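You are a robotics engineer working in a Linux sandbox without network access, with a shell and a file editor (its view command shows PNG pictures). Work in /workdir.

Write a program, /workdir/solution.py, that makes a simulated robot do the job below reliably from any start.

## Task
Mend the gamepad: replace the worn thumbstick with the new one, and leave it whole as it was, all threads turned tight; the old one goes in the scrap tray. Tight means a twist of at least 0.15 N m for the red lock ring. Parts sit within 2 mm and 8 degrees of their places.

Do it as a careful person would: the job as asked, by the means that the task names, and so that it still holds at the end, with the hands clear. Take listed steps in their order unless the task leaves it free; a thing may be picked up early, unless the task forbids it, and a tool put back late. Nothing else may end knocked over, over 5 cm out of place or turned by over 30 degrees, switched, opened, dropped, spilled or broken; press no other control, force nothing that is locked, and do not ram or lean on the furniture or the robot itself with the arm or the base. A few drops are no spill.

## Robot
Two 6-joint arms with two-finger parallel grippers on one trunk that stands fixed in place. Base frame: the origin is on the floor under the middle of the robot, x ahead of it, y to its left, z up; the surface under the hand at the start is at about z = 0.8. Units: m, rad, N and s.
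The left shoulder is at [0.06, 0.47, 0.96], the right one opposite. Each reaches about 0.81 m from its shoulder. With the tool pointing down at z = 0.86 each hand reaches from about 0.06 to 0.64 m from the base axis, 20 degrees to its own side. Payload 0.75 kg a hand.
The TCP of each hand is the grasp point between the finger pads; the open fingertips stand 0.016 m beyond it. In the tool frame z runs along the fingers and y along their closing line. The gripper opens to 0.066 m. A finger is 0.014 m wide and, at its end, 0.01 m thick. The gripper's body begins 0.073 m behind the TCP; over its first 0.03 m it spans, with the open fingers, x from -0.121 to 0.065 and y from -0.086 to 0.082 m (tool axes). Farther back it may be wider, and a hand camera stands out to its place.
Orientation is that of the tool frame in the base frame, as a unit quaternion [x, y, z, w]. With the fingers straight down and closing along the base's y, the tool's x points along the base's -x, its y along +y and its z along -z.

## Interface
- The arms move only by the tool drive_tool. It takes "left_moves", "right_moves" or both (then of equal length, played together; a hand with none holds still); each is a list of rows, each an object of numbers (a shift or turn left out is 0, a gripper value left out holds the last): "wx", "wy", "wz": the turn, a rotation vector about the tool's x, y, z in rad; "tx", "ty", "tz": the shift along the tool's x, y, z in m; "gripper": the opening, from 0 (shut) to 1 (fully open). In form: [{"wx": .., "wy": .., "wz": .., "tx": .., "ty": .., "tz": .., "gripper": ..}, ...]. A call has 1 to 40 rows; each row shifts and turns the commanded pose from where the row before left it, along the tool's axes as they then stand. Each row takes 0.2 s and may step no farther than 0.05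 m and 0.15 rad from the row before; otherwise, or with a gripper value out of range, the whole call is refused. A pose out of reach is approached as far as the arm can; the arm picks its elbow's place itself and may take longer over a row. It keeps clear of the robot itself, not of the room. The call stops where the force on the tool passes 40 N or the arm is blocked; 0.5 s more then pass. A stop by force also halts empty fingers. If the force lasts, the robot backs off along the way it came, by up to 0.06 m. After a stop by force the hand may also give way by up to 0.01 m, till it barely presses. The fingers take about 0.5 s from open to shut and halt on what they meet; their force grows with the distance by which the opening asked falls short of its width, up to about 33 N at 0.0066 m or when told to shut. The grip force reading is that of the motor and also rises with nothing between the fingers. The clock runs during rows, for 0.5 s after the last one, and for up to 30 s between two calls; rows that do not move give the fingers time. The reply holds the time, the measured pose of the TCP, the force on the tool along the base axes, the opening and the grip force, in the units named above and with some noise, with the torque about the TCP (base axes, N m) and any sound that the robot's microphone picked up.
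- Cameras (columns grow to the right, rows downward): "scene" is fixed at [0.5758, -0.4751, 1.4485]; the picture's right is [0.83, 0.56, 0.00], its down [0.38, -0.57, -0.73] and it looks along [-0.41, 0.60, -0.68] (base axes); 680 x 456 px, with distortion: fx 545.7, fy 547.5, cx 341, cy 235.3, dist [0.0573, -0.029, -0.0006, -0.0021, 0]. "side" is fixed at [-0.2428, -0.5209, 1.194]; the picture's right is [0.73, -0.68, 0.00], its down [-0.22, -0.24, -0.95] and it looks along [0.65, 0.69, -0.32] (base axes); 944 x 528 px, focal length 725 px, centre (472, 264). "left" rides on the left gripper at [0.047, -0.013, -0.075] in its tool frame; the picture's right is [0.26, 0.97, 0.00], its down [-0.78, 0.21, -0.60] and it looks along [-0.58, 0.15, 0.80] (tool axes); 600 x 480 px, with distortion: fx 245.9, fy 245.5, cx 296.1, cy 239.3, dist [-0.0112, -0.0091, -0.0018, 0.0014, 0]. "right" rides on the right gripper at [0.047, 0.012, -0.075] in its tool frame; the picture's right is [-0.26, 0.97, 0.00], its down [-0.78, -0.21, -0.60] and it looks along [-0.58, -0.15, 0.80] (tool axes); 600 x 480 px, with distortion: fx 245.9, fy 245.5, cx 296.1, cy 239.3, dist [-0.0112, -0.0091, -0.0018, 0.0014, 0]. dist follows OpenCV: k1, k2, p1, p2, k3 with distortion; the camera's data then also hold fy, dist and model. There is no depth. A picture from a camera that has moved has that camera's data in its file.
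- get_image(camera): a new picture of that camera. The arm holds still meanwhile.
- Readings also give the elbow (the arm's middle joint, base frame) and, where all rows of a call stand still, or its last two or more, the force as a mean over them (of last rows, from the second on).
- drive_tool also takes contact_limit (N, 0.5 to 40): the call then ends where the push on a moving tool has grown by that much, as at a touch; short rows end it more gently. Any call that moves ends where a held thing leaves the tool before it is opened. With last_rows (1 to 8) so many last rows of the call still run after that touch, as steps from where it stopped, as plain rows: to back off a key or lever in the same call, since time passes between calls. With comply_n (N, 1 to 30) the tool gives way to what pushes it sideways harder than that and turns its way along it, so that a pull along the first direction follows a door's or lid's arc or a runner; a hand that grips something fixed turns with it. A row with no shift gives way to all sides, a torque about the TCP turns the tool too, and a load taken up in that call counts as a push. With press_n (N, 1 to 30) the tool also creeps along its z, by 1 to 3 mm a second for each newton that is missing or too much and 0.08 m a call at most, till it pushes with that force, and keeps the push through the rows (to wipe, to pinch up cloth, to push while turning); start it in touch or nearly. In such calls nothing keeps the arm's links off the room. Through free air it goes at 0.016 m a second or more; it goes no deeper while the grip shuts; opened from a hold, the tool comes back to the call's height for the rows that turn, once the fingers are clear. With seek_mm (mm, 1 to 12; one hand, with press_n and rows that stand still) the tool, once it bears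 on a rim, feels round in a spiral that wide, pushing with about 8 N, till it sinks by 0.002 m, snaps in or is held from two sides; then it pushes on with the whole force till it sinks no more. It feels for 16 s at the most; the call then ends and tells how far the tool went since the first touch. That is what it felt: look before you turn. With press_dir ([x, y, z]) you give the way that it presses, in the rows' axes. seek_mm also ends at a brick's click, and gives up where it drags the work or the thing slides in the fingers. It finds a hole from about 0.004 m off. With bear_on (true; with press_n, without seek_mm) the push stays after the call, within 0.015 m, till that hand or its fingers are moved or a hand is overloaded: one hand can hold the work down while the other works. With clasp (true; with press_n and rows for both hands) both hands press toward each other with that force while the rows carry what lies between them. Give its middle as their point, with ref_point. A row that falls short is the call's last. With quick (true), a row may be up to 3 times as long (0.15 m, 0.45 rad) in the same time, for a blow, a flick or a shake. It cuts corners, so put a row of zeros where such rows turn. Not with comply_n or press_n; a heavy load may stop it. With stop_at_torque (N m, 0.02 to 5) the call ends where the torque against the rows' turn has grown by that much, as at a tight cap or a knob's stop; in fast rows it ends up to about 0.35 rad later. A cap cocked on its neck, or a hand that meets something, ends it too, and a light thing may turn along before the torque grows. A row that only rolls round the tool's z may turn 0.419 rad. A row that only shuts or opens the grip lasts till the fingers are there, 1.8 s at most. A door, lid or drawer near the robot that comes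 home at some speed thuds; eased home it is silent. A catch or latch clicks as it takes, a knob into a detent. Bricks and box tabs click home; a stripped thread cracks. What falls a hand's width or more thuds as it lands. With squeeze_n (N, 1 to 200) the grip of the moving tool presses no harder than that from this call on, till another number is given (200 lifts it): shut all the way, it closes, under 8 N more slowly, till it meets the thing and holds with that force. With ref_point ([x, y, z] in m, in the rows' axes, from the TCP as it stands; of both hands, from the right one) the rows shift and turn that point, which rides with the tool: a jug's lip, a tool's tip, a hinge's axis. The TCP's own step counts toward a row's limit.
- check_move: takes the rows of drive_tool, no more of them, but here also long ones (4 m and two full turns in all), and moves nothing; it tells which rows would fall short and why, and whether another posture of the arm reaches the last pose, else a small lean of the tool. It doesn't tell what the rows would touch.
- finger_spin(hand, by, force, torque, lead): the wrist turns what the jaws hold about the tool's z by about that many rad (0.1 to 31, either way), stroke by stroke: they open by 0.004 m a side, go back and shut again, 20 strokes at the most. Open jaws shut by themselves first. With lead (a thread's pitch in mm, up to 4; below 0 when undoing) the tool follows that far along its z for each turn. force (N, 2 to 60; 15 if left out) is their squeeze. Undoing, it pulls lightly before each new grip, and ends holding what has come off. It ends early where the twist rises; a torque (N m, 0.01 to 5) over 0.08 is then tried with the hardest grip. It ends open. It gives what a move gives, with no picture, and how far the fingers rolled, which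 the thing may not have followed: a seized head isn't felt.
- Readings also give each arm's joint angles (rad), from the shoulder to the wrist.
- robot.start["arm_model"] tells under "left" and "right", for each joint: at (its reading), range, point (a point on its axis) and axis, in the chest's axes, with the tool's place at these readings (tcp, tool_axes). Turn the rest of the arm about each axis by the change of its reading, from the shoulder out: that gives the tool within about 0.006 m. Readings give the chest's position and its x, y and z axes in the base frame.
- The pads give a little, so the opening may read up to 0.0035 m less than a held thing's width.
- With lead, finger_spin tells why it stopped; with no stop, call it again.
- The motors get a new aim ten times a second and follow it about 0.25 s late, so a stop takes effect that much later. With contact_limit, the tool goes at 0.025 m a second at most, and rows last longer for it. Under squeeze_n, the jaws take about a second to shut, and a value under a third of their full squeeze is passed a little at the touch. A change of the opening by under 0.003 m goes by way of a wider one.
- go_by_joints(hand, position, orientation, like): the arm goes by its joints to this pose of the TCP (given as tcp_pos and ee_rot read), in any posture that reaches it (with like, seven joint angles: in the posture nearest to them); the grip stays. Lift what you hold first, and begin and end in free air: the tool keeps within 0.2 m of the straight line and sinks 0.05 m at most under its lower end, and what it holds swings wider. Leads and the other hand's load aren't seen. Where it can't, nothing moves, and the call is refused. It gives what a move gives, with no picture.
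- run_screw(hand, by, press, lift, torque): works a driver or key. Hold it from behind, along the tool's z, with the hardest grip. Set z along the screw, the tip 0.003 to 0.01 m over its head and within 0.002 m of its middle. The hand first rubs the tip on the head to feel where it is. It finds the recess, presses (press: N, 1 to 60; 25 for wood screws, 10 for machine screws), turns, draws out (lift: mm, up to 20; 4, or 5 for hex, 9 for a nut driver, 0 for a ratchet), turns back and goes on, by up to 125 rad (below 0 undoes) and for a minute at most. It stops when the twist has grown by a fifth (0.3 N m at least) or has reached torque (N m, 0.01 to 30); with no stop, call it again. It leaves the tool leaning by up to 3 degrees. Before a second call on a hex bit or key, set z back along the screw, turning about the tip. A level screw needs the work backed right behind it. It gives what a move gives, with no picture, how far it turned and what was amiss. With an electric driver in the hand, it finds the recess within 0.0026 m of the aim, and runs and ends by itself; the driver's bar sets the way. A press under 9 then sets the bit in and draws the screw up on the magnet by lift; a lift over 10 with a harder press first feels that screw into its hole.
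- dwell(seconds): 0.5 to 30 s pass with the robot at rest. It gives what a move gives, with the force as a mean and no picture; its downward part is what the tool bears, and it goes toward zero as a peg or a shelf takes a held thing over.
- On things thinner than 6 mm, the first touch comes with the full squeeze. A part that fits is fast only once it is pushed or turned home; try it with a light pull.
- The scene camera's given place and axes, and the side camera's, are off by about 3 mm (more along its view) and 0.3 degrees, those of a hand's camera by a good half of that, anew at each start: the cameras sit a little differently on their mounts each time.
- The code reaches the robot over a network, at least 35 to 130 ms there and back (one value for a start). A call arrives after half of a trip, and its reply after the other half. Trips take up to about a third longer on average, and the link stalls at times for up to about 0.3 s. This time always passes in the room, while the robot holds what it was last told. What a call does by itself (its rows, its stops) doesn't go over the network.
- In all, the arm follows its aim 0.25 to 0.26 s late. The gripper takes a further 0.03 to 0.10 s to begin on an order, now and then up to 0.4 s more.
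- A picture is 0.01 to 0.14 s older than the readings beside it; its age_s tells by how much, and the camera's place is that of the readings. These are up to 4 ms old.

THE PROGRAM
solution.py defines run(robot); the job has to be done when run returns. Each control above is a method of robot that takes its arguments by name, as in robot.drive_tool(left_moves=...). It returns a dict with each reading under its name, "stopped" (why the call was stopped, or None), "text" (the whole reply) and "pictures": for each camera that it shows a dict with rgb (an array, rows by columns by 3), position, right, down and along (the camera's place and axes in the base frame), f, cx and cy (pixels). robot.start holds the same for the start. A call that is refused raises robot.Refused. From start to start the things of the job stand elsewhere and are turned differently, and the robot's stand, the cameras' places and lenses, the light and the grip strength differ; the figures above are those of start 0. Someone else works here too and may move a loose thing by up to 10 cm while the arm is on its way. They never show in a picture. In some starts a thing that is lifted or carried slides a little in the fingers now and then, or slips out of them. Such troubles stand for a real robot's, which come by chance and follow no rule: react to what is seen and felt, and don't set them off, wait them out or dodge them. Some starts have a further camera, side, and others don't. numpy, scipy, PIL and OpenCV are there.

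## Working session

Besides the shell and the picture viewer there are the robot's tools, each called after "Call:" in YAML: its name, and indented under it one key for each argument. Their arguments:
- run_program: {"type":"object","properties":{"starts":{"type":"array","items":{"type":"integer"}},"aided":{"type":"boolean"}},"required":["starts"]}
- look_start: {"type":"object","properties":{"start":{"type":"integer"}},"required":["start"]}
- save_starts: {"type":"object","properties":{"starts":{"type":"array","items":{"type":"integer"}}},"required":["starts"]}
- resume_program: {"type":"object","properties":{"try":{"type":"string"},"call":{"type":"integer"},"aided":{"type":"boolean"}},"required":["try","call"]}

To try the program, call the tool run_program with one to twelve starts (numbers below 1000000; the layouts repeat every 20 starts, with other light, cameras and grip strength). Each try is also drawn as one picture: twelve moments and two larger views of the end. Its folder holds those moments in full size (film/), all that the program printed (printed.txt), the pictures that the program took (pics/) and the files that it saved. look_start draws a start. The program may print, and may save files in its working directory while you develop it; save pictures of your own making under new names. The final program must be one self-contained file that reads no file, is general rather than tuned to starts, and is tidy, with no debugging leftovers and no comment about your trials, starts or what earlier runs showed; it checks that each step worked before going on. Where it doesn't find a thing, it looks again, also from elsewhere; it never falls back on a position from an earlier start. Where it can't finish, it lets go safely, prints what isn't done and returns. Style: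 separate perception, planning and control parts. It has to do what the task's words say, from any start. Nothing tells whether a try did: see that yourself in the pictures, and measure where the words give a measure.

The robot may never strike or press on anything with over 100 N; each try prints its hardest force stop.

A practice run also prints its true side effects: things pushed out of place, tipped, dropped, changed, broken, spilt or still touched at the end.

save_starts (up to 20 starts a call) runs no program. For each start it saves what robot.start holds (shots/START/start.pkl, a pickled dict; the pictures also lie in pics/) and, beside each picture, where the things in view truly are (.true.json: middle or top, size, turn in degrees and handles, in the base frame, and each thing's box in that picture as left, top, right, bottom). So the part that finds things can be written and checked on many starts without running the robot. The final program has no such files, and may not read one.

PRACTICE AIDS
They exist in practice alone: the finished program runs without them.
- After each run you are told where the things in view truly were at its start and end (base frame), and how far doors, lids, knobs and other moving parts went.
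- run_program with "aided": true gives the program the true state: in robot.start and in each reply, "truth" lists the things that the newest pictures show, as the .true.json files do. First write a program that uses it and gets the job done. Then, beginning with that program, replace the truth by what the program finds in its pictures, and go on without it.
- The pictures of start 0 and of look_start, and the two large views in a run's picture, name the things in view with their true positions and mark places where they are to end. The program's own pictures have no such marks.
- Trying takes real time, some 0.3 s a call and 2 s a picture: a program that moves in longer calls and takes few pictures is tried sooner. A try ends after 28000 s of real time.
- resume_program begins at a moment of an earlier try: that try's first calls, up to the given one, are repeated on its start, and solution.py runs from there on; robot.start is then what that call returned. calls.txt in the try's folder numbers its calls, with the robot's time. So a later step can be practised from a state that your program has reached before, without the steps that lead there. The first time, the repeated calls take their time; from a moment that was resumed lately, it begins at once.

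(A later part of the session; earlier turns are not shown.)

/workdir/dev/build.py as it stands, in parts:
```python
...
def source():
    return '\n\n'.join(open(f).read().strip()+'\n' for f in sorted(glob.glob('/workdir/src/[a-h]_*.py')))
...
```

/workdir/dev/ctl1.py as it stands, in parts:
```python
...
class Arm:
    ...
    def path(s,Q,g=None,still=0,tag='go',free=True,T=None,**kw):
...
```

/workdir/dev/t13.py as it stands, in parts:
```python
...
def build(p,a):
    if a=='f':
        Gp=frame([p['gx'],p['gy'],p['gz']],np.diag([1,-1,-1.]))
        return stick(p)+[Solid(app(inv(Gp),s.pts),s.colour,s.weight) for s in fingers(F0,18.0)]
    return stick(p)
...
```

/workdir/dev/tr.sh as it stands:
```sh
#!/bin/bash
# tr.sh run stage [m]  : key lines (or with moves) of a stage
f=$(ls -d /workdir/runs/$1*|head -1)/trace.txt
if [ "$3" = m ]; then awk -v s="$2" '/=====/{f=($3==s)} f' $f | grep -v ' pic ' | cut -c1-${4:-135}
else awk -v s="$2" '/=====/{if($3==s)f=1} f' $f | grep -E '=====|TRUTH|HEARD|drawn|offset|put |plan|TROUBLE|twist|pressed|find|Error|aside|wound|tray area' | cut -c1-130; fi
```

Call:
run_program:
  starts: [122,136,139,125,126,127,129,130,133,135,138,142]
  aided: true

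```text
start 122: the program ran to its end; ended at 1192 s after 877 calls; force stops 0; side effects: none; picture: runs/037_start122/film.png
truly, at the start (base frame, m): new thumbstick middle [0.326, -0.065, 0.81], turned 124.0 degrees; red lock ring middle [0.313, 0.121, 0.835], turned -90.0 degrees; black oval cover middle [0.313, 0.095, 0.837], turned -90.0 degrees; worn thumbstick middle [0.313, 0.121, 0.836], turned -90.0 degrees; pad scrap top [0.282, -0.153, 0.804], turned -90.0 degrees; repair card middle [0.396, -0.115, 0.85], turned -92.0 degrees; spare part block middle [0.275, -0.057, 0.806], turned -90.0 degrees; scrap tray middle [0.282, -0.153, 0.811], turned -90.0 degrees; white trackball middle [0.346, 0.311, 0.818], turned -64.0 degrees; white gamepad middle [0.317, 0.095, 0.826], turned -90.0 degrees; blue parts tray middle [0.346, 0.311, 0.808], turned -64.0 degrees; steel parts dish middle [0.55, -0.13, 0.821], turned -90.0 degrees; kitchen scale tare button middle [0.514, 0.335, 0.819], slid to -0.0 (shut 0.0, open 0.002); white battery cell middle [0.629, 0.0, 0.807], turned -90.0 degrees; grey resin ball cup middle [0.62, 0.22, 0.806], turned -90.0 degrees; purple battery cell middle [0.659, 0.0, 0.807], turned -90.0 degrees
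truly, at the end (base frame, m): new thumbstick middle [0.312, 0.122, 0.836], turned 92.0 degrees; red lock ring middle [0.312, 0.122, 0.835], turned -64.0 degrees; black oval cover middle [0.312, 0.096, 0.837], turned -89.0 degrees; worn thumbstick middle [0.271, -0.137, 0.814], turned 125.0 degrees; pad scrap top [0.283, -0.153, 0.804], turned -90.0 degrees; white trackball middle [0.346, 0.311, 0.818], turned -64.0 degrees; blue parts tray middle [0.346, 0.311, 0.808], turned -64.0 degrees; scrap tray middle [0.283, -0.153, 0.811], turned -90.0 degrees; kitchen scale tare button middle [0.514, 0.335, 0.819], slid to -0.0 (shut 0.0, open 0.002); white gamepad middle [0.316, 0.096, 0.826], turned -89.0 degrees; repair card middle [0.396, -0.115, 0.85], turned -92.0 degrees; spare part block middle [0.275, -0.057, 0.806], turned -90.0 degrees; kitchen scale middle [0.6, 0.39, 0.809], turned -90.0 degrees; gamepad back shell middle [0.525, 0.637, 0.821], turned -90.0 degrees
truly, parts that move: kitchen scale tare button slides from 0 (shut) to 2 (open) mm: -0 at the start, -0 to -0 on the way, -0 at the end; cell tester key slides from 0 (shut) to 2 (open) mm: -0 at the start, -0 to -0 on the way, -0 at the end; sprung contact slides from 0 (shut) to 5 (open) mm: -0 at the start, -0 to -0 on the way, -0 at the end
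plug in new stick: no hand can take the new thumbstick to its place
plug in new stick: the new thumbstick did not stay on its seat
The gamepad is mended.
calls 877 pics 120 real 1928 cpu 122 sim 1192.0

start 136: the program ran to its end; ended at 1130 s after 797 calls; force stops 0; side effects: none; picture: runs/037_start136/film.png
truly, at the start (base frame, m): new thumbstick middle [0.361, -0.042, 0.81], turned -23.0 degrees; red lock ring middle [0.413, 0.171, 0.835], turned -90.0 degrees; black oval cover middle [0.413, 0.145, 0.837], turned -90.0 degrees; worn thumbstick middle [0.413, 0.171, 0.836], turned -90.0 degrees; pad scrap top [0.382, -0.105, 0.804], turned -89.0 degrees; spare part block middle [0.391, -0.003, 0.806], turned -111.0 degrees; scrap tray middle [0.382, -0.105, 0.811], turned -89.0 degrees; white gamepad middle [0.417, 0.145, 0.826], turned -90.0 degrees; repair card middle [0.499, -0.065, 0.85], turned -89.0 degrees; white trackball middle [0.541, 0.245, 0.818], turned -119.0 degrees; blue parts tray middle [0.541, 0.245, 0.808], turned -119.0 degrees; steel parts dish middle [0.65, -0.08, 0.821], turned -90.0 degrees
truly, at the end (base frame, m): new thumbstick middle [0.412, 0.172, 0.836], turned -92.0 degrees; red lock ring middle [0.412, 0.172, 0.835], turned 58.0 degrees; black oval cover middle [0.412, 0.146, 0.837], turned -91.0 degrees; worn thumbstick middle [0.381, -0.103, 0.824], turned -32.0 degrees; pad scrap top [0.382, -0.105, 0.804], turned -89.0 degrees; white gamepad middle [0.416, 0.146, 0.826], turned -90.0 degrees; white trackball middle [0.541, 0.245, 0.818], turned -119.0 degrees; scrap tray middle [0.382, -0.105, 0.811], turned -89.0 degrees; blue parts tray middle [0.541, 0.245, 0.808], turned -119.0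 degrees; kitchen scale tare button middle [0.614, 0.385, 0.819], slid to -0.0 (shut 0.0, open 0.002)
truly, parts that move: kitchen scale tare button slides from 0 (shut) to 2 (open) mm: -0 at the start, -0 to -0 on the way, -0 at the end; cell tester key slides from 0 (shut) to 2 (open) mm: -0 at the start, -0 to -0 on the way, -0 at the end; sprung contact slides from 0 (shut) to 5 (open) mm: -0 at the start, -0 to -0 on the way, -0 at the end; top drawer slides from 0 (shut) to 315 (open) mm: 0 at the start, 0 to 0 on the way, 0 at the end; second drawer slides from 0 (shut) to 315 (open) mm: 0 at the start, 0 to 0 on the way, 0 at the end
plug in new stick: no hand can take the new thumbstick to its place
The gamepad is mended.
calls 797 pics 124 real 1751 cpu 162 sim 1130.1

start 139: the program ran to its end; ended at 806 s after 580 calls; force stops 0; side effects: none; picture: runs/037_start139/film.png
truly, at the start (base frame, m): new thumbstick middle [0.271, -0.006, 0.816], turned -167.0 degrees; red lock ring middle [0.313, 0.121, 0.835], turned -90.0 degrees; black oval cover middle [0.313, 0.095, 0.837], turned -90.0 degrees; worn thumbstick middle [0.313, 0.121, 0.836], turned -90.0 degrees; pad scrap top [0.282, -0.153, 0.804], turned -90.0 degrees; repair card middle [0.404, -0.127, 0.85], turned -93.0 degrees; scrap tray middle [0.282, -0.153, 0.811], turned -90.0 degrees; spare part block middle [0.261, -0.048, 0.806], turned -95.0 degrees; white trackball middle [0.444, 0.209, 0.818], turned -96.0 degrees; blue parts tray middle [0.444, 0.209, 0.808], turned -96.0 degrees; kitchen scale tare button middle [0.514, 0.335, 0.819], slid to -0.0 (shut 0.0, open 0.002); white gamepad middle [0.317, 0.095, 0.826], turned -90.0 degrees; steel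 parts dish middle [0.55, -0.13, 0.821], turned -90.0 degrees; grey resin ball cup middle [0.62, 0.22, 0.806], turned -90.0 degrees; kitchen scale middle [0.6, 0.39, 0.809], turned -90.0 degrees; sprung contact middle [0.669, 0.145, 0.824], slid to -0.0 (shut 0.0, open 0.005)
truly, at the end (base frame, m): new thumbstick middle [0.27, -0.006, 0.816], turned -164.0 degrees; red lock ring middle [0.432, 0.108, 0.804], turned 136.0 degrees; black oval cover middle [0.314, 0.244, 0.806], turned -179.0 degrees; worn thumbstick middle [0.273, -0.137, 0.814], turned 132.0 degrees; pad scrap top [0.284, -0.148, 0.804], turned -90.0 degrees; scrap tray middle [0.284, -0.148, 0.811], turned -90.0 degrees; white trackball middle [0.444, 0.209, 0.818], turned -96.0 degrees; kitchen scale tare button middle [0.514, 0.335, 0.819], slid to -0.0 (shut 0.0, open 0.002); blue parts tray middle [0.444, 0.209, 0.808], turned -96.0 degrees; white gamepad middle [0.317, 0.096, 0.826], turned -89.0 degrees; repair card middle [0.404, -0.127, 0.85], turned -93.0 degrees; spare part block middle [0.261, -0.048, 0.806], turned -95.0 degrees; kitchen scale middle [0.6, 0.39, 0.809], turned -90.0 degrees; gamepad back shell middle [0.525, 0.637, 0.821], turned -90.0 degrees
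truly, parts that move: kitchen scale tare button slides from 0 (shut) to 2 (open) mm: -0 at the start, -0 to -0 on the way, -0 at the end; sprung contact slides from 0 (shut) to 5 (open) mm: -0 at the start, -0 to -0 on the way, -0 at the end; cell tester key slides from 0 (shut) to 2 (open) mm: -0 at the start, -0 to -0 on the way, -0 at the end
remove cover: stopped in row 8 (left hand): the held thing left the tool; the commanded pose is now the measured one
plug in new stick: something is in the way of the fingers at the new thumbstick
plug in new stick: something is in the way of the fingers at the new thumbstick
plug in new stick: something is in the way of the fingers at the new thumbstick
plug in new stick: something is in the way of the fingers at the new thumbstick
plug in new stick: something is in the way of the fingers at the new thumbstick
plug in new stick: something is in the way of the fingers at the new thumbstick
plug in new stick: something is in the way of the fingers at the new thumbstick
Not done: plug in new stick, screw ring tight, press cover on.
calls 580 pics 76 real 1259 cpu 103 sim 805.7

start 125: the program ran to its end; ended at 825 s after 593 calls; force stops 0; side effects: none; picture: runs/037_start125/film.png
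truly, at the start (base frame, m): new thumbstick middle [0.237, 0.001, 0.82], turned -165.0 degrees; red lock ring middle [0.313, 0.071, 0.835], turned -90.0 degrees; black oval cover middle [0.313, 0.045, 0.837], turned -90.0 degrees; worn thumbstick middle [0.313, 0.071, 0.836], turned -90.0 degrees; pad scrap top [0.282, -0.203, 0.804], turned -90.0 degrees; spare part block middle [0.275, -0.107, 0.806], turned -90.0 degrees; repair card middle [0.402, -0.165, 0.85], turned -83.0 degrees; scrap tray middle [0.282, -0.203, 0.811], turned -90.0 degrees; white gamepad middle [0.317, 0.045, 0.826], turned -90.0 degrees; white trackball middle [0.437, 0.144, 0.818], turned -102.0 degrees; blue parts tray middle [0.437, 0.144, 0.808], turned -102.0 degrees; steel parts dish middle [0.55, -0.18, 0.821], turned -90.0 degrees; kitchen scale tare button middle [0.514, 0.285, 0.819], slid to -0.0 (shut 0.0, open 0.002); white battery cell middle [0.629, -0.05, 0.807], turned -90.0 degrees
truly, at the end (base frame, m): new thumbstick middle [0.314, 0.071, 0.836], turned 86.0 degrees; red lock ring middle [0.314, 0.071, 0.835], turned 162.0 degrees; black oval cover middle [0.313, 0.045, 0.837], turned -92.0 degrees; worn thumbstick middle [0.271, -0.194, 0.814], turned 138.0 degrees; pad scrap top [0.283, -0.201, 0.804], turned -90.0 degrees; scrap tray middle [0.283, -0.201, 0.811], turned -90.0 degrees; repair card middle [0.402, -0.165, 0.85], turned -83.0 degrees; kitchen scale tare button middle [0.514, 0.285, 0.819], slid to -0.0 (shut 0.0, open 0.002); spare part block middle [0.275, -0.107, 0.806], turned -90.0 degrees; white trackball middle [0.437, 0.144, 0.818], turned -102.0 degrees; blue parts tray middle [0.437, 0.144, 0.808], turned -102.0 degrees; gamepad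 back shell middle [0.525, 0.587, 0.821], turned -90.0 degrees; left rear paddle middle [0.525, 0.627, 0.83], slid to -0.0 (shut 0.0, open 0.001); white gamepad middle [0.317, 0.045, 0.826], turned -92.0 degrees; kitchen scale middle [0.6, 0.34, 0.809], turned -90.0 degrees; steel parts dish middle [0.55, -0.18, 0.821], turned -90.0 degrees
truly, parts that move: kitchen scale tare button slides from 0 (shut) to 2 (open) mm: -0 at the start, -0 to -0 on the way, -0 at the end; left rear paddle slides from 0 (shut) to 1 (open) mm: -0 at the start, -0 to -0 on the way, -0 at the end; cell tester key slides from 0 (shut) to 2 (open) mm: -0 at the start, -0 to -0 on the way, -0 at the end; sprung contact slides from 0 (shut) to 5 (open) mm: -0 at the start, -0 to -0 on the way, -0 at the end; top drawer slides from 0 (shut) to 315 (open) mm: 0 at the start, 0 to 0 on the way, 0 at the end
The gamepad is mended.
calls 593 pics 91 real 1412 cpu 103 sim 825.1

start 126: the program ran to its end; ended at 858 s after 600 calls; force stops 0; side effects: none; picture: runs/037_start126/film.png
truly, at the start (base frame, m): new thumbstick middle [0.279, 0.015, 0.82], turned -87.0 degrees; red lock ring middle [0.363, 0.021, 0.835], turned -90.0 degrees; black oval cover middle [0.363, -0.005, 0.837], turned -90.0 degrees; worn thumbstick middle [0.363, 0.021, 0.836], turned -90.0 degrees; pad scrap top [0.332, -0.253, 0.804], turned -90.0 degrees; repair card middle [0.453, -0.21, 0.85], turned -87.0 degrees; scrap tray middle [0.332, -0.253, 0.811], turned -90.0 degrees; white trackball middle [0.404, 0.183, 0.818], turned -71.0 degrees; spare part block middle [0.325, -0.157, 0.806], turned -90.0 degrees; blue parts tray middle [0.404, 0.183, 0.808], turned -71.0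 degrees; white gamepad middle [0.367, -0.005, 0.826], turned -90.0 degrees; steel parts dish middle [0.6, -0.23, 0.821], turned -90.0 degrees; kitchen scale tare button middle [0.564, 0.235, 0.819], slid to -0.0 (shut 0.0, open 0.002); grey resin ball cup middle [0.67, 0.12, 0.806], turned -90.0 degrees; white battery cell middle [0.679, -0.1, 0.807], turned -90.0 degrees; kitchen scale middle [0.65, 0.29, 0.809], turned -90.0 degrees
truly, at the end (base frame, m): new thumbstick middle [0.363, 0.021, 0.836], turned -90.0 degrees; red lock ring middle [0.363, 0.022, 0.835], turned -113.0 degrees; black oval cover middle [0.363, -0.004, 0.837], turned -90.0 degrees; worn thumbstick middle [0.33, -0.24, 0.814], turned 80.0 degrees; pad scrap top [0.332, -0.252, 0.804], turned -90.0 degrees; scrap tray middle [0.332, -0.252, 0.811], turned -90.0 degrees; spare part block middle [0.325, -0.157, 0.806], turned -90.0 degrees; repair card middle [0.453, -0.21, 0.85], turned -87.0 degrees; white trackball middle [0.404, 0.183, 0.818], turned -71.0 degrees; blue parts tray middle [0.404, 0.183, 0.808], turned -71.0 degrees; gamepad back shell middle [0.575, 0.537, 0.821], turned -90.0 degrees; kitchen scale tare button middle [0.564, 0.235, 0.819], slid to -0.0 (shut 0.0, open 0.002); left rear paddle middle [0.575, 0.577, 0.83], slid to -0.0 (shut 0.0, open 0.001)
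truly, parts that move: kitchen scale tare button slides from 0 (shut) to 2 (open) mm: -0 at the start, -0 to -0 on the way, -0 at the end; cell tester key slides from 0 (shut) to 2 (open) mm: -0 at the start, -0 to -0 on the way, -0 at the end; left rear paddle slides from 0 (shut) to 1 (open) mm: -0 at the start, -0 to -0 on the way, -0 at the end; sprung contact slides from 0 (shut) to 5 (open) mm: -0 at the start, -0 to -0 on the way, -0 at the end; top drawer slides from 0 (shut) to 315 (open) mm: 0 at the start, 0 to 0 on the way, 0 at the end
The gamepad is mended.
calls 600 pics 88 real 1417 cpu 103 sim 858.4

start 127: the program ran to its end; ended at 818 s after 601 calls; force stops 0; side effects: none; picture: runs/037_start127/film.png
truly, at the start (base frame, m): new thumbstick middle [0.233, 0.085, 0.82], turned 49.0 degrees; red lock ring middle [0.313, 0.171, 0.835], turned -90.0 degrees; black oval cover middle [0.313, 0.145, 0.837], turned -90.0 degrees; worn thumbstick middle [0.313, 0.171, 0.836], turned -90.0 degrees; pad scrap top [0.282, -0.103, 0.804], turned -90.0 degrees; repair card middle [0.387, -0.072, 0.85], turned -90.0 degrees; spare part block middle [0.275, -0.007, 0.806], turned -90.0 degrees; scrap tray middle [0.282, -0.103, 0.811], turned -90.0 degrees; white gamepad middle [0.317, 0.145, 0.826], turned -90.0 degrees; steel parts dish middle [0.55, -0.08, 0.821], turned -90.0 degrees; white trackball middle [0.43, 0.261, 0.818], turned -87.0 degrees; blue parts tray middle [0.43, 0.261, 0.808], turned -87.0 degrees; kitchen scale tare button middle [0.514, 0.385, 0.819], slid to -0.0 (shut 0.0, open 0.002); white battery cell middle [0.629, 0.05, 0.807], turned -90.0 degrees; purple battery cell middle [0.659, 0.05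, 0.807], turned -90.0 degrees; cell tester key middle [0.638, 0.142, 0.818], slid to -0.0 (shut 0.0, open 0.002)
truly, at the end (base frame, m): new thumbstick middle [0.313, 0.171, 0.836], turned 88.0 degrees; red lock ring middle [0.313, 0.171, 0.835], turned 171.0 degrees; black oval cover middle [0.312, 0.145, 0.837], turned -92.0 degrees; worn thumbstick middle [0.273, -0.091, 0.814], turned 125.0 degrees; pad scrap top [0.282, -0.103, 0.804], turned -90.0 degrees; white trackball middle [0.43, 0.261, 0.818], turned -87.0 degrees; blue parts tray middle [0.43, 0.261, 0.808], turned -87.0 degrees; white gamepad middle [0.316, 0.145, 0.826], turned -92.0 degrees; kitchen scale tare button middle [0.514, 0.385, 0.819], slid to -0.0 (shut 0.0, open 0.002); scrap tray middle [0.282, -0.103, 0.811], turned -90.0 degrees; repair card middle [0.387, -0.072, 0.85], turned -90.0 degrees; kitchen scale middle [0.6, 0.44, 0.809], turned -90.0 degrees
truly, parts that move: kitchen scale tare button slides from 0 (shut) to 2 (open) mm: -0 at the start, -0 to -0 on the way, -0 at the end; cell tester key slides from 0 (shut) to 2 (open) mm: -0 at the start, -0 to -0 on the way, -0 at the end; sprung contact slides from 0 (shut) to 5 (open) mm: -0 at the start, -0 to -0 on the way, -0 at the end
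The gamepad is mended.
calls 601 pics 86 real 1354 cpu 90 sim 817.7

start 129: the program ran to its end; ended at 715 s after 494 calls; force stops 1, the hardest at 40 N; side effects: none; picture: runs/037_start129/film.png
truly, at the start (base frame, m): new thumbstick middle [0.384, 0.223, 0.82], turned 54.0 degrees; red lock ring middle [0.363, 0.121, 0.835], turned -90.0 degrees; black oval cover middle [0.363, 0.095, 0.837], turned -90.0 degrees; worn thumbstick middle [0.363, 0.121, 0.836], turned -90.0 degrees; pad scrap top [0.332, -0.153, 0.804], turned -90.0 degrees; spare part block middle [0.325, -0.057, 0.806], turned -90.0 degrees; white gamepad middle [0.367, 0.095, 0.826], turned -90.0 degrees; white trackball middle [0.362, 0.292, 0.818], turned -102.0 degrees; scrap tray middle [0.332, -0.153, 0.811], turned -90.0 degrees; repair card middle [0.445, -0.109, 0.85], turned -85.0 degrees; blue parts tray middle [0.362, 0.292, 0.808], turned -102.0 degrees; kitchen scale tare button middle [0.564, 0.335, 0.819], slid to -0.0 (shut 0.0, open 0.002); steel parts dish middle [0.6, -0.13, 0.821], turned -90.0 degrees
truly, at the end (base frame, m): new thumbstick middle [0.362, 0.123, 0.836], turned -86.0 degrees; red lock ring middle [0.467, 0.066, 0.804], turned 140.0 degrees; black oval cover middle [0.483, 0.184, 0.806], turned -89.0 degrees; worn thumbstick middle [0.333, -0.146, 0.824], turned -92.0 degrees; pad scrap top [0.333, -0.152, 0.804], turned -90.0 degrees; white trackball middle [0.362, 0.292, 0.818], turned -102.0 degrees; blue parts tray middle [0.362, 0.292, 0.808], turned -102.0 degrees; scrap tray middle [0.333, -0.152, 0.811], turned -90.0 degrees; kitchen scale tare button middle [0.564, 0.335, 0.819], slid to -0.0 (shut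 0.0, open 0.002); white gamepad middle [0.366, 0.096, 0.826], turned -89.0 degrees; repair card middle [0.445, -0.109, 0.85], turned -85.0 degrees; spare part block middle [0.325, -0.057, 0.806], turned -90.0 degrees
truly, parts that move: kitchen scale tare button slides from 0 (shut) to 2 (open) mm: -0 at the start, -0 to -0 on the way, -0 at the end; cell tester key slides from 0 (shut) to 2 (open) mm: -0 at the start, -0 to -0 on the way, -0 at the end; sprung contact slides from 0 (shut) to 5 (open) mm: -0 at the start, -0 to -0 on the way, -0 at the end; top drawer slides from 0 (shut) to 315 (open) mm: 0 at the start, 0 to 0 on the way, 0 at the end
scrap worn stick: stopped in row 16 (left hand): the force on the tool passed its limit at 40 N (the readings are from after the stop); the commanded pose is now the measured one
plug in new stick: the new thumbstick is not seen where it was
screw ring tight: the lock ring is not seen where it was
screw ring tight: no hand can take the lock ring to its place
screw ring tight: no hand can take the lock ring to its place
screw ring tight: no hand can take the lock ring to its place
screw ring tight: no hand can take the lock ring to its place
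screw ring tight: no hand can take the lock ring to its place
screw ring tight: no hand can take the lock ring to its place
Not done: screw ring tight, press cover on.
calls 494 pics 68 real 1107 cpu 127 sim 714.9

start 130: the program ran to its end; ended at 734 s after 483 calls; force stops 0; side effects: none; picture: runs/037_start130/film.png
truly, at the start (base frame, m): new thumbstick middle [0.247, -0.018, 0.82], turned 125.0 degrees; red lock ring middle [0.313, 0.121, 0.835], turned -90.0 degrees; black oval cover middle [0.313, 0.095, 0.837], turned -90.0 degrees; worn thumbstick middle [0.313, 0.121, 0.836], turned -90.0 degrees; pad scrap top [0.282, -0.153, 0.804], turned -90.0 degrees; repair card middle [0.407, -0.112, 0.85], turned -92.0 degrees; spare part block middle [0.275, -0.057, 0.806], turned -90.0 degrees; scrap tray middle [0.282, -0.153, 0.811], turned -90.0 degrees; white gamepad middle [0.317, 0.095, 0.826], turned -90.0 degrees; steel parts dish middle [0.55, -0.13, 0.821], turned -90.0 degrees; white trackball middle [0.44, 0.185, 0.818], turned -114.0 degrees; blue parts tray middle [0.44, 0.185, 0.808], turned -114.0 degrees; white battery cell middle [0.629, 0.0, 0.807], turned -90.0 degrees; purple battery cell middle [0.659, 0.0, 0.807], turned -90.0 degrees; cell tester key middle [0.638, 0.092, 0.818], slid to -0.0 (shut 0.0, open 0.002); kitchen scale tare button middle [0.514, 0.335, 0.819], slid to -0.0 (shut 0.0, open 0.002)
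truly, at the end (base frame, m): new thumbstick middle [0.312, 0.121, 0.836], turned 93.0 degrees; red lock ring middle [0.528, 0.054, 0.804], turned -171.0 degrees; black oval cover middle [0.313, 0.24, 0.806], turned -180.0 degrees; worn thumbstick middle [0.285, -0.153, 0.824], turned -57.0 degrees; pad scrap top [0.282, -0.153, 0.804], turned -90.0 degrees; scrap tray middle [0.282, -0.153, 0.811], turned -90.0 degrees; kitchen scale tare button middle [0.514, 0.335, 0.819], slid to -0.0 (shut 0.0, open 0.002); white trackball middle [0.44, 0.185, 0.818], turned -114.0 degrees; blue parts tray middle [0.44, 0.185, 0.808], turned -114.0 degrees; white gamepad middle [0.316, 0.095, 0.826], turned -90.0 degrees; repair card middle [0.407, -0.112, 0.85], turned -92.0 degrees; spare part block middle [0.275, -0.057, 0.806], turned -90.0 degrees; kitchen scale middle [0.6, 0.39, 0.809], turned -90.0 degrees; gamepad back shell middle [0.525, 0.637, 0.821], turned -90.0 degrees
truly, parts that move: cell tester key slides from 0 (shut) to 2 (open) mm: -0 at the start, -0 to -0 on the way, -0 at the end; kitchen scale tare button slides from 0 (shut) to 2 (open) mm: -0 at the start, -0 to -0 on the way, -0 at the end; sprung contact slides from 0 (shut) to 5 (open) mm: -0 at the start, -0 to -0 on the way, -0 at the end
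remove cover: stopped in row 1 (left hand): the held thing left the tool; the commanded pose is now the measured one
screw ring tight: the lock ring is not seen where it was
screw ring tight: no hand can take the lock ring to its place
screw ring tight: no hand can take the lock ring to its place
screw ring tight: no hand can take the lock ring to its place
screw ring tight: no hand can take the lock ring to its place
screw ring tight: no hand can take the lock ring to its place
screw ring tight: no hand can take the lock ring to its place
Not done: screw ring tight, press cover on.
calls 483 pics 65 real 1131 cpu 115 sim 734.3

start 133: the program ran to its end; ended at 922 s after 707 calls; force stops 0; side effects: none; picture: runs/037_start133/film.png
truly, at the start (base frame, m): new thumbstick middle [0.376, 0.123, 0.82], turned 174.0 degrees; red lock ring middle [0.313, 0.021, 0.835], turned -90.0 degrees; black oval cover middle [0.313, -0.005, 0.837], turned -90.0 degrees; worn thumbstick middle [0.313, 0.021, 0.836], turned -90.0 degrees; pad scrap top [0.282, -0.253, 0.804], turned -90.0 degrees; repair card middle [0.399, -0.228, 0.85], turned -84.0 degrees; scrap tray middle [0.282, -0.253, 0.811], turned -90.0 degrees; spare part block middle [0.275, -0.157, 0.806], turned -90.0 degrees; white gamepad middle [0.317, -0.005, 0.826], turned -90.0 degrees; steel parts dish middle [0.55, -0.23, 0.821], turned -90.0 degrees; white trackball middle [0.44, 0.081, 0.818], turned -87.0 degrees; blue parts tray middle [0.44, 0.081, 0.808], turned -87.0 degrees; white battery cell middle [0.629, -0.1, 0.807], turned -90.0 degrees; kitchen scale tare button middle [0.514, 0.235, 0.819], slid to -0.0 (shut 0.0, open 0.002); purple battery cell middle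 [0.659, -0.1, 0.807], turned -90.0 degrees; lab beaker middle [0.71, -0.245, 0.847], turned -90.0 degrees
truly, at the end (base frame, m): new thumbstick middle [0.312, 0.022, 0.836], turned 89.0 degrees; red lock ring middle [0.312, 0.022, 0.835], turned 107.0 degrees; black oval cover middle [0.312, -0.004, 0.837], turned -90.0 degrees; worn thumbstick middle [0.28, -0.239, 0.814], turned 88.0 degrees; pad scrap top [0.282, -0.252, 0.804], turned -90.0 degrees; scrap tray middle [0.282, -0.252, 0.811], turned -90.0 degrees; repair card middle [0.399, -0.228, 0.85], turned -84.0 degrees; spare part block middle [0.275, -0.157, 0.806], turned -90.0 degrees; kitchen scale tare button middle [0.514, 0.235, 0.819], slid to -0.0 (shut 0.0, open 0.002); gamepad back shell middle [0.525, 0.537, 0.821], turned -90.0 degrees; left rear paddle middle [0.525, 0.577, 0.83], slid to -0.0 (shut 0.0, open 0.001); steel parts dish middle [0.55, -0.23, 0.821], turned -90.0 degrees; white trackball middle [0.44, 0.081, 0.818], turned -87.0 degrees
truly, parts that move: kitchen scale tare button slides from 0 (shut) to 2 (open) mm: -0 at the start, -0 to -0 on the way, -0 at the end; left rear paddle slides from 0 (shut) to 1 (open) mm: -0 at the start, -0 to -0 on the way, -0 at the end; cell tester key slides from 0 (shut) to 2 (open) mm: -0 at the start, -0 to -0 on the way, -0 at the end; sprung contact slides from 0 (shut) to 5 (open) mm: -0 at the start, -0 to -0 on the way, -0 at the end
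press cover on: stopped in row 11 (left hand): the held thing left the tool; the commanded pose is now the measured one
The gamepad is mended.
calls 707 pics 101 real 1482 cpu 114 sim 922.4

start 135: the program ran to its end; ended at 947 s after 678 calls; force stops 0; side effects: none; picture: runs/037_start135/film.png
truly, at the start (base frame, m): new thumbstick middle [0.424, 0.042, 0.82], turned 56.0 degrees; red lock ring middle [0.313, 0.121, 0.835], turned -90.0 degrees; black oval cover middle [0.313, 0.095, 0.837], turned -90.0 degrees; worn thumbstick middle [0.313, 0.121, 0.836], turned -90.0 degrees; pad scrap top [0.282, -0.153, 0.804], turned -90.0 degrees; white gamepad middle [0.317, 0.095, 0.826], turned -90.0 degrees; spare part block middle [0.275, -0.057, 0.806], turned -90.0 degrees; white trackball middle [0.39, 0.24, 0.818], turned -108.0 degrees; repair card middle [0.402, -0.125, 0.85], turned -91.0 degrees; scrap tray middle [0.282, -0.153, 0.811], turned -90.0 degrees; blue parts tray middle [0.39, 0.24, 0.808], turned -108.0 degrees; kitchen scale tare button middle [0.514, 0.335, 0.819], slid to -0.0 (shut 0.0, open 0.002); steel parts dish middle [0.55, -0.13, 0.821], turned -90.0 degrees; grey resin ball cup middle [0.62, 0.22, 0.806], turned -90.0 degrees; cell tester key middle [0.638, 0.092, 0.818], slid to -0.0 (shut 0.0, open 0.002); sprung contact middle [0.669, 0.145, 0.824], slid to -0.0 (shut 0.0, open 0.005)
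truly, at the end (base frame, m): new thumbstick middle [0.313, 0.121, 0.836], turned 90.0 degrees; red lock ring middle [0.313, 0.121, 0.835], turned -172.0 degrees; black oval cover middle [0.312, 0.095, 0.837], turned -91.0 degrees; worn thumbstick middle [0.271, -0.143, 0.814], turned 127.0 degrees; pad scrap top [0.282, -0.152, 0.804], turned -90.0 degrees; white trackball middle [0.39, 0.24, 0.818], turned -108.0 degrees; blue parts tray middle [0.39, 0.24, 0.808], turned -108.0 degrees; scrap tray middle [0.282, -0.152, 0.811], turned -90.0 degrees; kitchen scale tare button middle [0.514, 0.335, 0.819], slid to -0.0 (shut 0.0, open 0.002); white gamepad middle [0.316, 0.095, 0.826], turned -91.0 degrees; repair card middle [0.402, -0.125, 0.85], turned -91.0 degrees; kitchen scale middle [0.6, 0.39, 0.809], turned -90.0 degrees; spare part block middle [0.275, -0.057, 0.806], turned -90.0 degrees
truly, parts that move: kitchen scale tare button slides from 0 (shut) to 2 (open) mm: -0 at the start, -0 to -0 on the way, -0 at the end; cell tester key slides from 0 (shut) to 2 (open) mm: -0 at the start, -0 to -0 on the way, -0 at the end; sprung contact slides from 0 (shut) to 5 (open) mm: -0 at the start, -0 to -0 on the way, -0 at the end; top drawer slides from 0 (shut) to 315 (open) mm: 0 at the start, 0 to 0 on the way, 0 at the end
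scrap worn stick: the gamepad is not seen where it was
scrap worn stick: the gamepad is not seen where it was
The gamepad is mended.
calls 678 pics 102 real 1520 cpu 137 sim 947.0

start 138: the program ran to its end; ended at 836 s after 613 calls; force stops 0; side effects: none; picture: runs/037_start138/film.png
truly, at the start (base frame, m): new thumbstick middle [0.284, -0.041, 0.82], turned -73.0 degrees; red lock ring middle [0.363, 0.071, 0.835], turned -90.0 degrees; black oval cover middle [0.363, 0.045, 0.837], turned -90.0 degrees; worn thumbstick middle [0.363, 0.071, 0.836], turned -90.0 degrees; pad scrap top [0.332, -0.203, 0.804], turned -90.0 degrees; spare part block middle [0.325, -0.107, 0.806], turned -90.0 degrees; white gamepad middle [0.367, 0.045, 0.826], turned -90.0 degrees; scrap tray middle [0.332, -0.203, 0.811], turned -90.0 degrees; repair card middle [0.445, -0.176, 0.85], turned -90.0 degrees; white trackball middle [0.457, 0.212, 0.818], turned -94.0 degrees; blue parts tray middle [0.457, 0.212, 0.808], turned -94.0 degrees; steel parts dish middle [0.6, -0.18, 0.821], turned -90.0 degrees; kitchen scale tare button middle [0.564, 0.285, 0.819], slid to -0.0 (shut 0.0, open 0.002)
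truly, at the end (base frame, m): new thumbstick middle [0.362, 0.072, 0.836], turned -92.0 degrees; red lock ring middle [0.362, 0.072, 0.835], turned 115.0 degrees; black oval cover middle [0.362, 0.046, 0.837], turned -90.0 degrees; worn thumbstick middle [0.321, -0.187, 0.814], turned 134.0 degrees; pad scrap top [0.334, -0.201, 0.804], turned -90.0 degrees; scrap tray middle [0.334, -0.201, 0.811], turned -90.0 degrees; white trackball middle [0.457, 0.212, 0.818], turned -94.0 degrees; repair card middle [0.445, -0.176, 0.85], turned -90.0 degrees; blue parts tray middle [0.457, 0.212, 0.808], turned -94.0 degrees; spare part block middle [0.325, -0.107, 0.806], turned -90.0 degrees; kitchen scale tare button middle [0.564, 0.285, 0.819], slid to -0.0 (shut 0.0, open 0.002); white gamepad middle [0.366, 0.046, 0.826], turned -90.0 degrees
truly, parts that move: kitchen scale tare button slides from 0 (shut) to 2 (open) mm: -0 at the start, -0 to -0 on the way, -0 at the end; cell tester key slides from 0 (shut) to 2 (open) mm: -0 at the start, -0 to -0 on the way, -0 at the end; sprung contact slides from 0 (shut) to 5 (open) mm: -0 at the start, -0 to -0 on the way, -0 at the end; top drawer slides from 0 (shut) to 315 (open) mm: 0 at the start, 0 to 0 on the way, 0 at the end
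The gamepad is mended.
calls 613 pics 90 real 1328 cpu 97 sim 836.3

start 142: the program ran to its end; ended at 1270 s after 848 calls; force stops 0; side effects: none; picture: runs/037_start142/film.png
truly, at the start (base frame, m): new thumbstick middle [0.326, -0.065, 0.81], turned 124.0 degrees; red lock ring middle [0.313, 0.121, 0.835], turned -90.0 degrees; black oval cover middle [0.313, 0.095, 0.837], turned -90.0 degrees; worn thumbstick middle [0.313, 0.121, 0.836], turned -90.0 degrees; pad scrap top [0.282, -0.153, 0.804], turned -90.0 degrees; repair card middle [0.396, -0.115, 0.85], turned -92.0 degrees; spare part block middle [0.275, -0.057, 0.806], turned -90.0 degrees; scrap tray middle [0.282, -0.153, 0.811], turned -90.0 degrees; white gamepad middle [0.317, 0.095, 0.826], turned -90.0 degrees; steel parts dish middle [0.55, -0.13, 0.821], turned -90.0 degrees; white trackball middle [0.346, 0.311, 0.818], turned -64.0 degrees; blue parts tray middle [0.346, 0.311, 0.808], turned -64.0 degrees; white battery cell middle [0.629, 0.0, 0.807], turned -90.0 degrees; kitchen scale tare button middle [0.514, 0.335, 0.819], slid to -0.0 (shut 0.0, open 0.002); purple battery cell middle [0.659, 0.0, 0.807], turned -90.0 degrees; cell tester key middle [0.638, 0.092, 0.818], slid to -0.0 (shut 0.0, open 0.002)
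truly, at the end (base frame, m): new thumbstick middle [0.363, 0.176, 0.815], turned 61.0 degrees; red lock ring middle [0.269, 0.243, 0.804], turned 174.0 degrees; black oval cover middle [0.448, 0.121, 0.806], turned -90.0 degrees; worn thumbstick middle [0.273, -0.14, 0.814], turned 112.0 degrees; pad scrap top [0.283, -0.152, 0.804], turned -90.0 degrees; white trackball middle [0.346, 0.311, 0.818], turned -64.0 degrees; blue parts tray middle [0.346, 0.311, 0.808], turned -64.0 degrees; scrap tray middle [0.283, -0.152, 0.811], turned -90.0 degrees; kitchen scale tare button middle [0.514, 0.335, 0.819], slid to -0.0 (shut 0.0, open 0.002); white gamepad middle [0.316, 0.094, 0.826], turned -91.0 degrees; repair card middle [0.396, -0.115, 0.85], turned -92.0 degrees; spare part block middle [0.274, -0.057, 0.806], turned -90.0 degrees; kitchen scale middle [0.6, 0.39, 0.809], turned -90.0 degrees; gamepad back shell middle [0.525, 0.637, 0.821], turned -90.0 degrees
truly, parts that move: kitchen scale tare button slides from 0 (shut) to 2 (open) mm: -0 at the start, -0 to -0 on the way, -0 at the end; cell tester key slides from 0 (shut) to 2 (open) mm: -0 at the start, -0 to -0 on the way, -0 at the end; sprung contact slides from 0 (shut) to 5 (open) mm: -0 at the start, -0 to -0 on the way, -0 at the end
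plug in new stick: no hand can take the new thumbstick to its place
plug in new stick: the gamepad is not seen where it was
plug in new stick: stopped in row 1 (left hand): the held thing left the tool; the commanded pose is now the measured one
plug in new stick: stopped in row 1 (left hand): the held thing left the tool; the commanded pose is now the measured one
plug in new stick: no hand can take the new thumbstick to its place
plug in new stick: no hand can take the new thumbstick to its place
plug in new stick: no hand can take the new thumbstick to its place
Not done: plug in new stick, screw ring tight, press cover on.
calls 848 pics 110 real 1926 cpu 148 sim 1270.1
```

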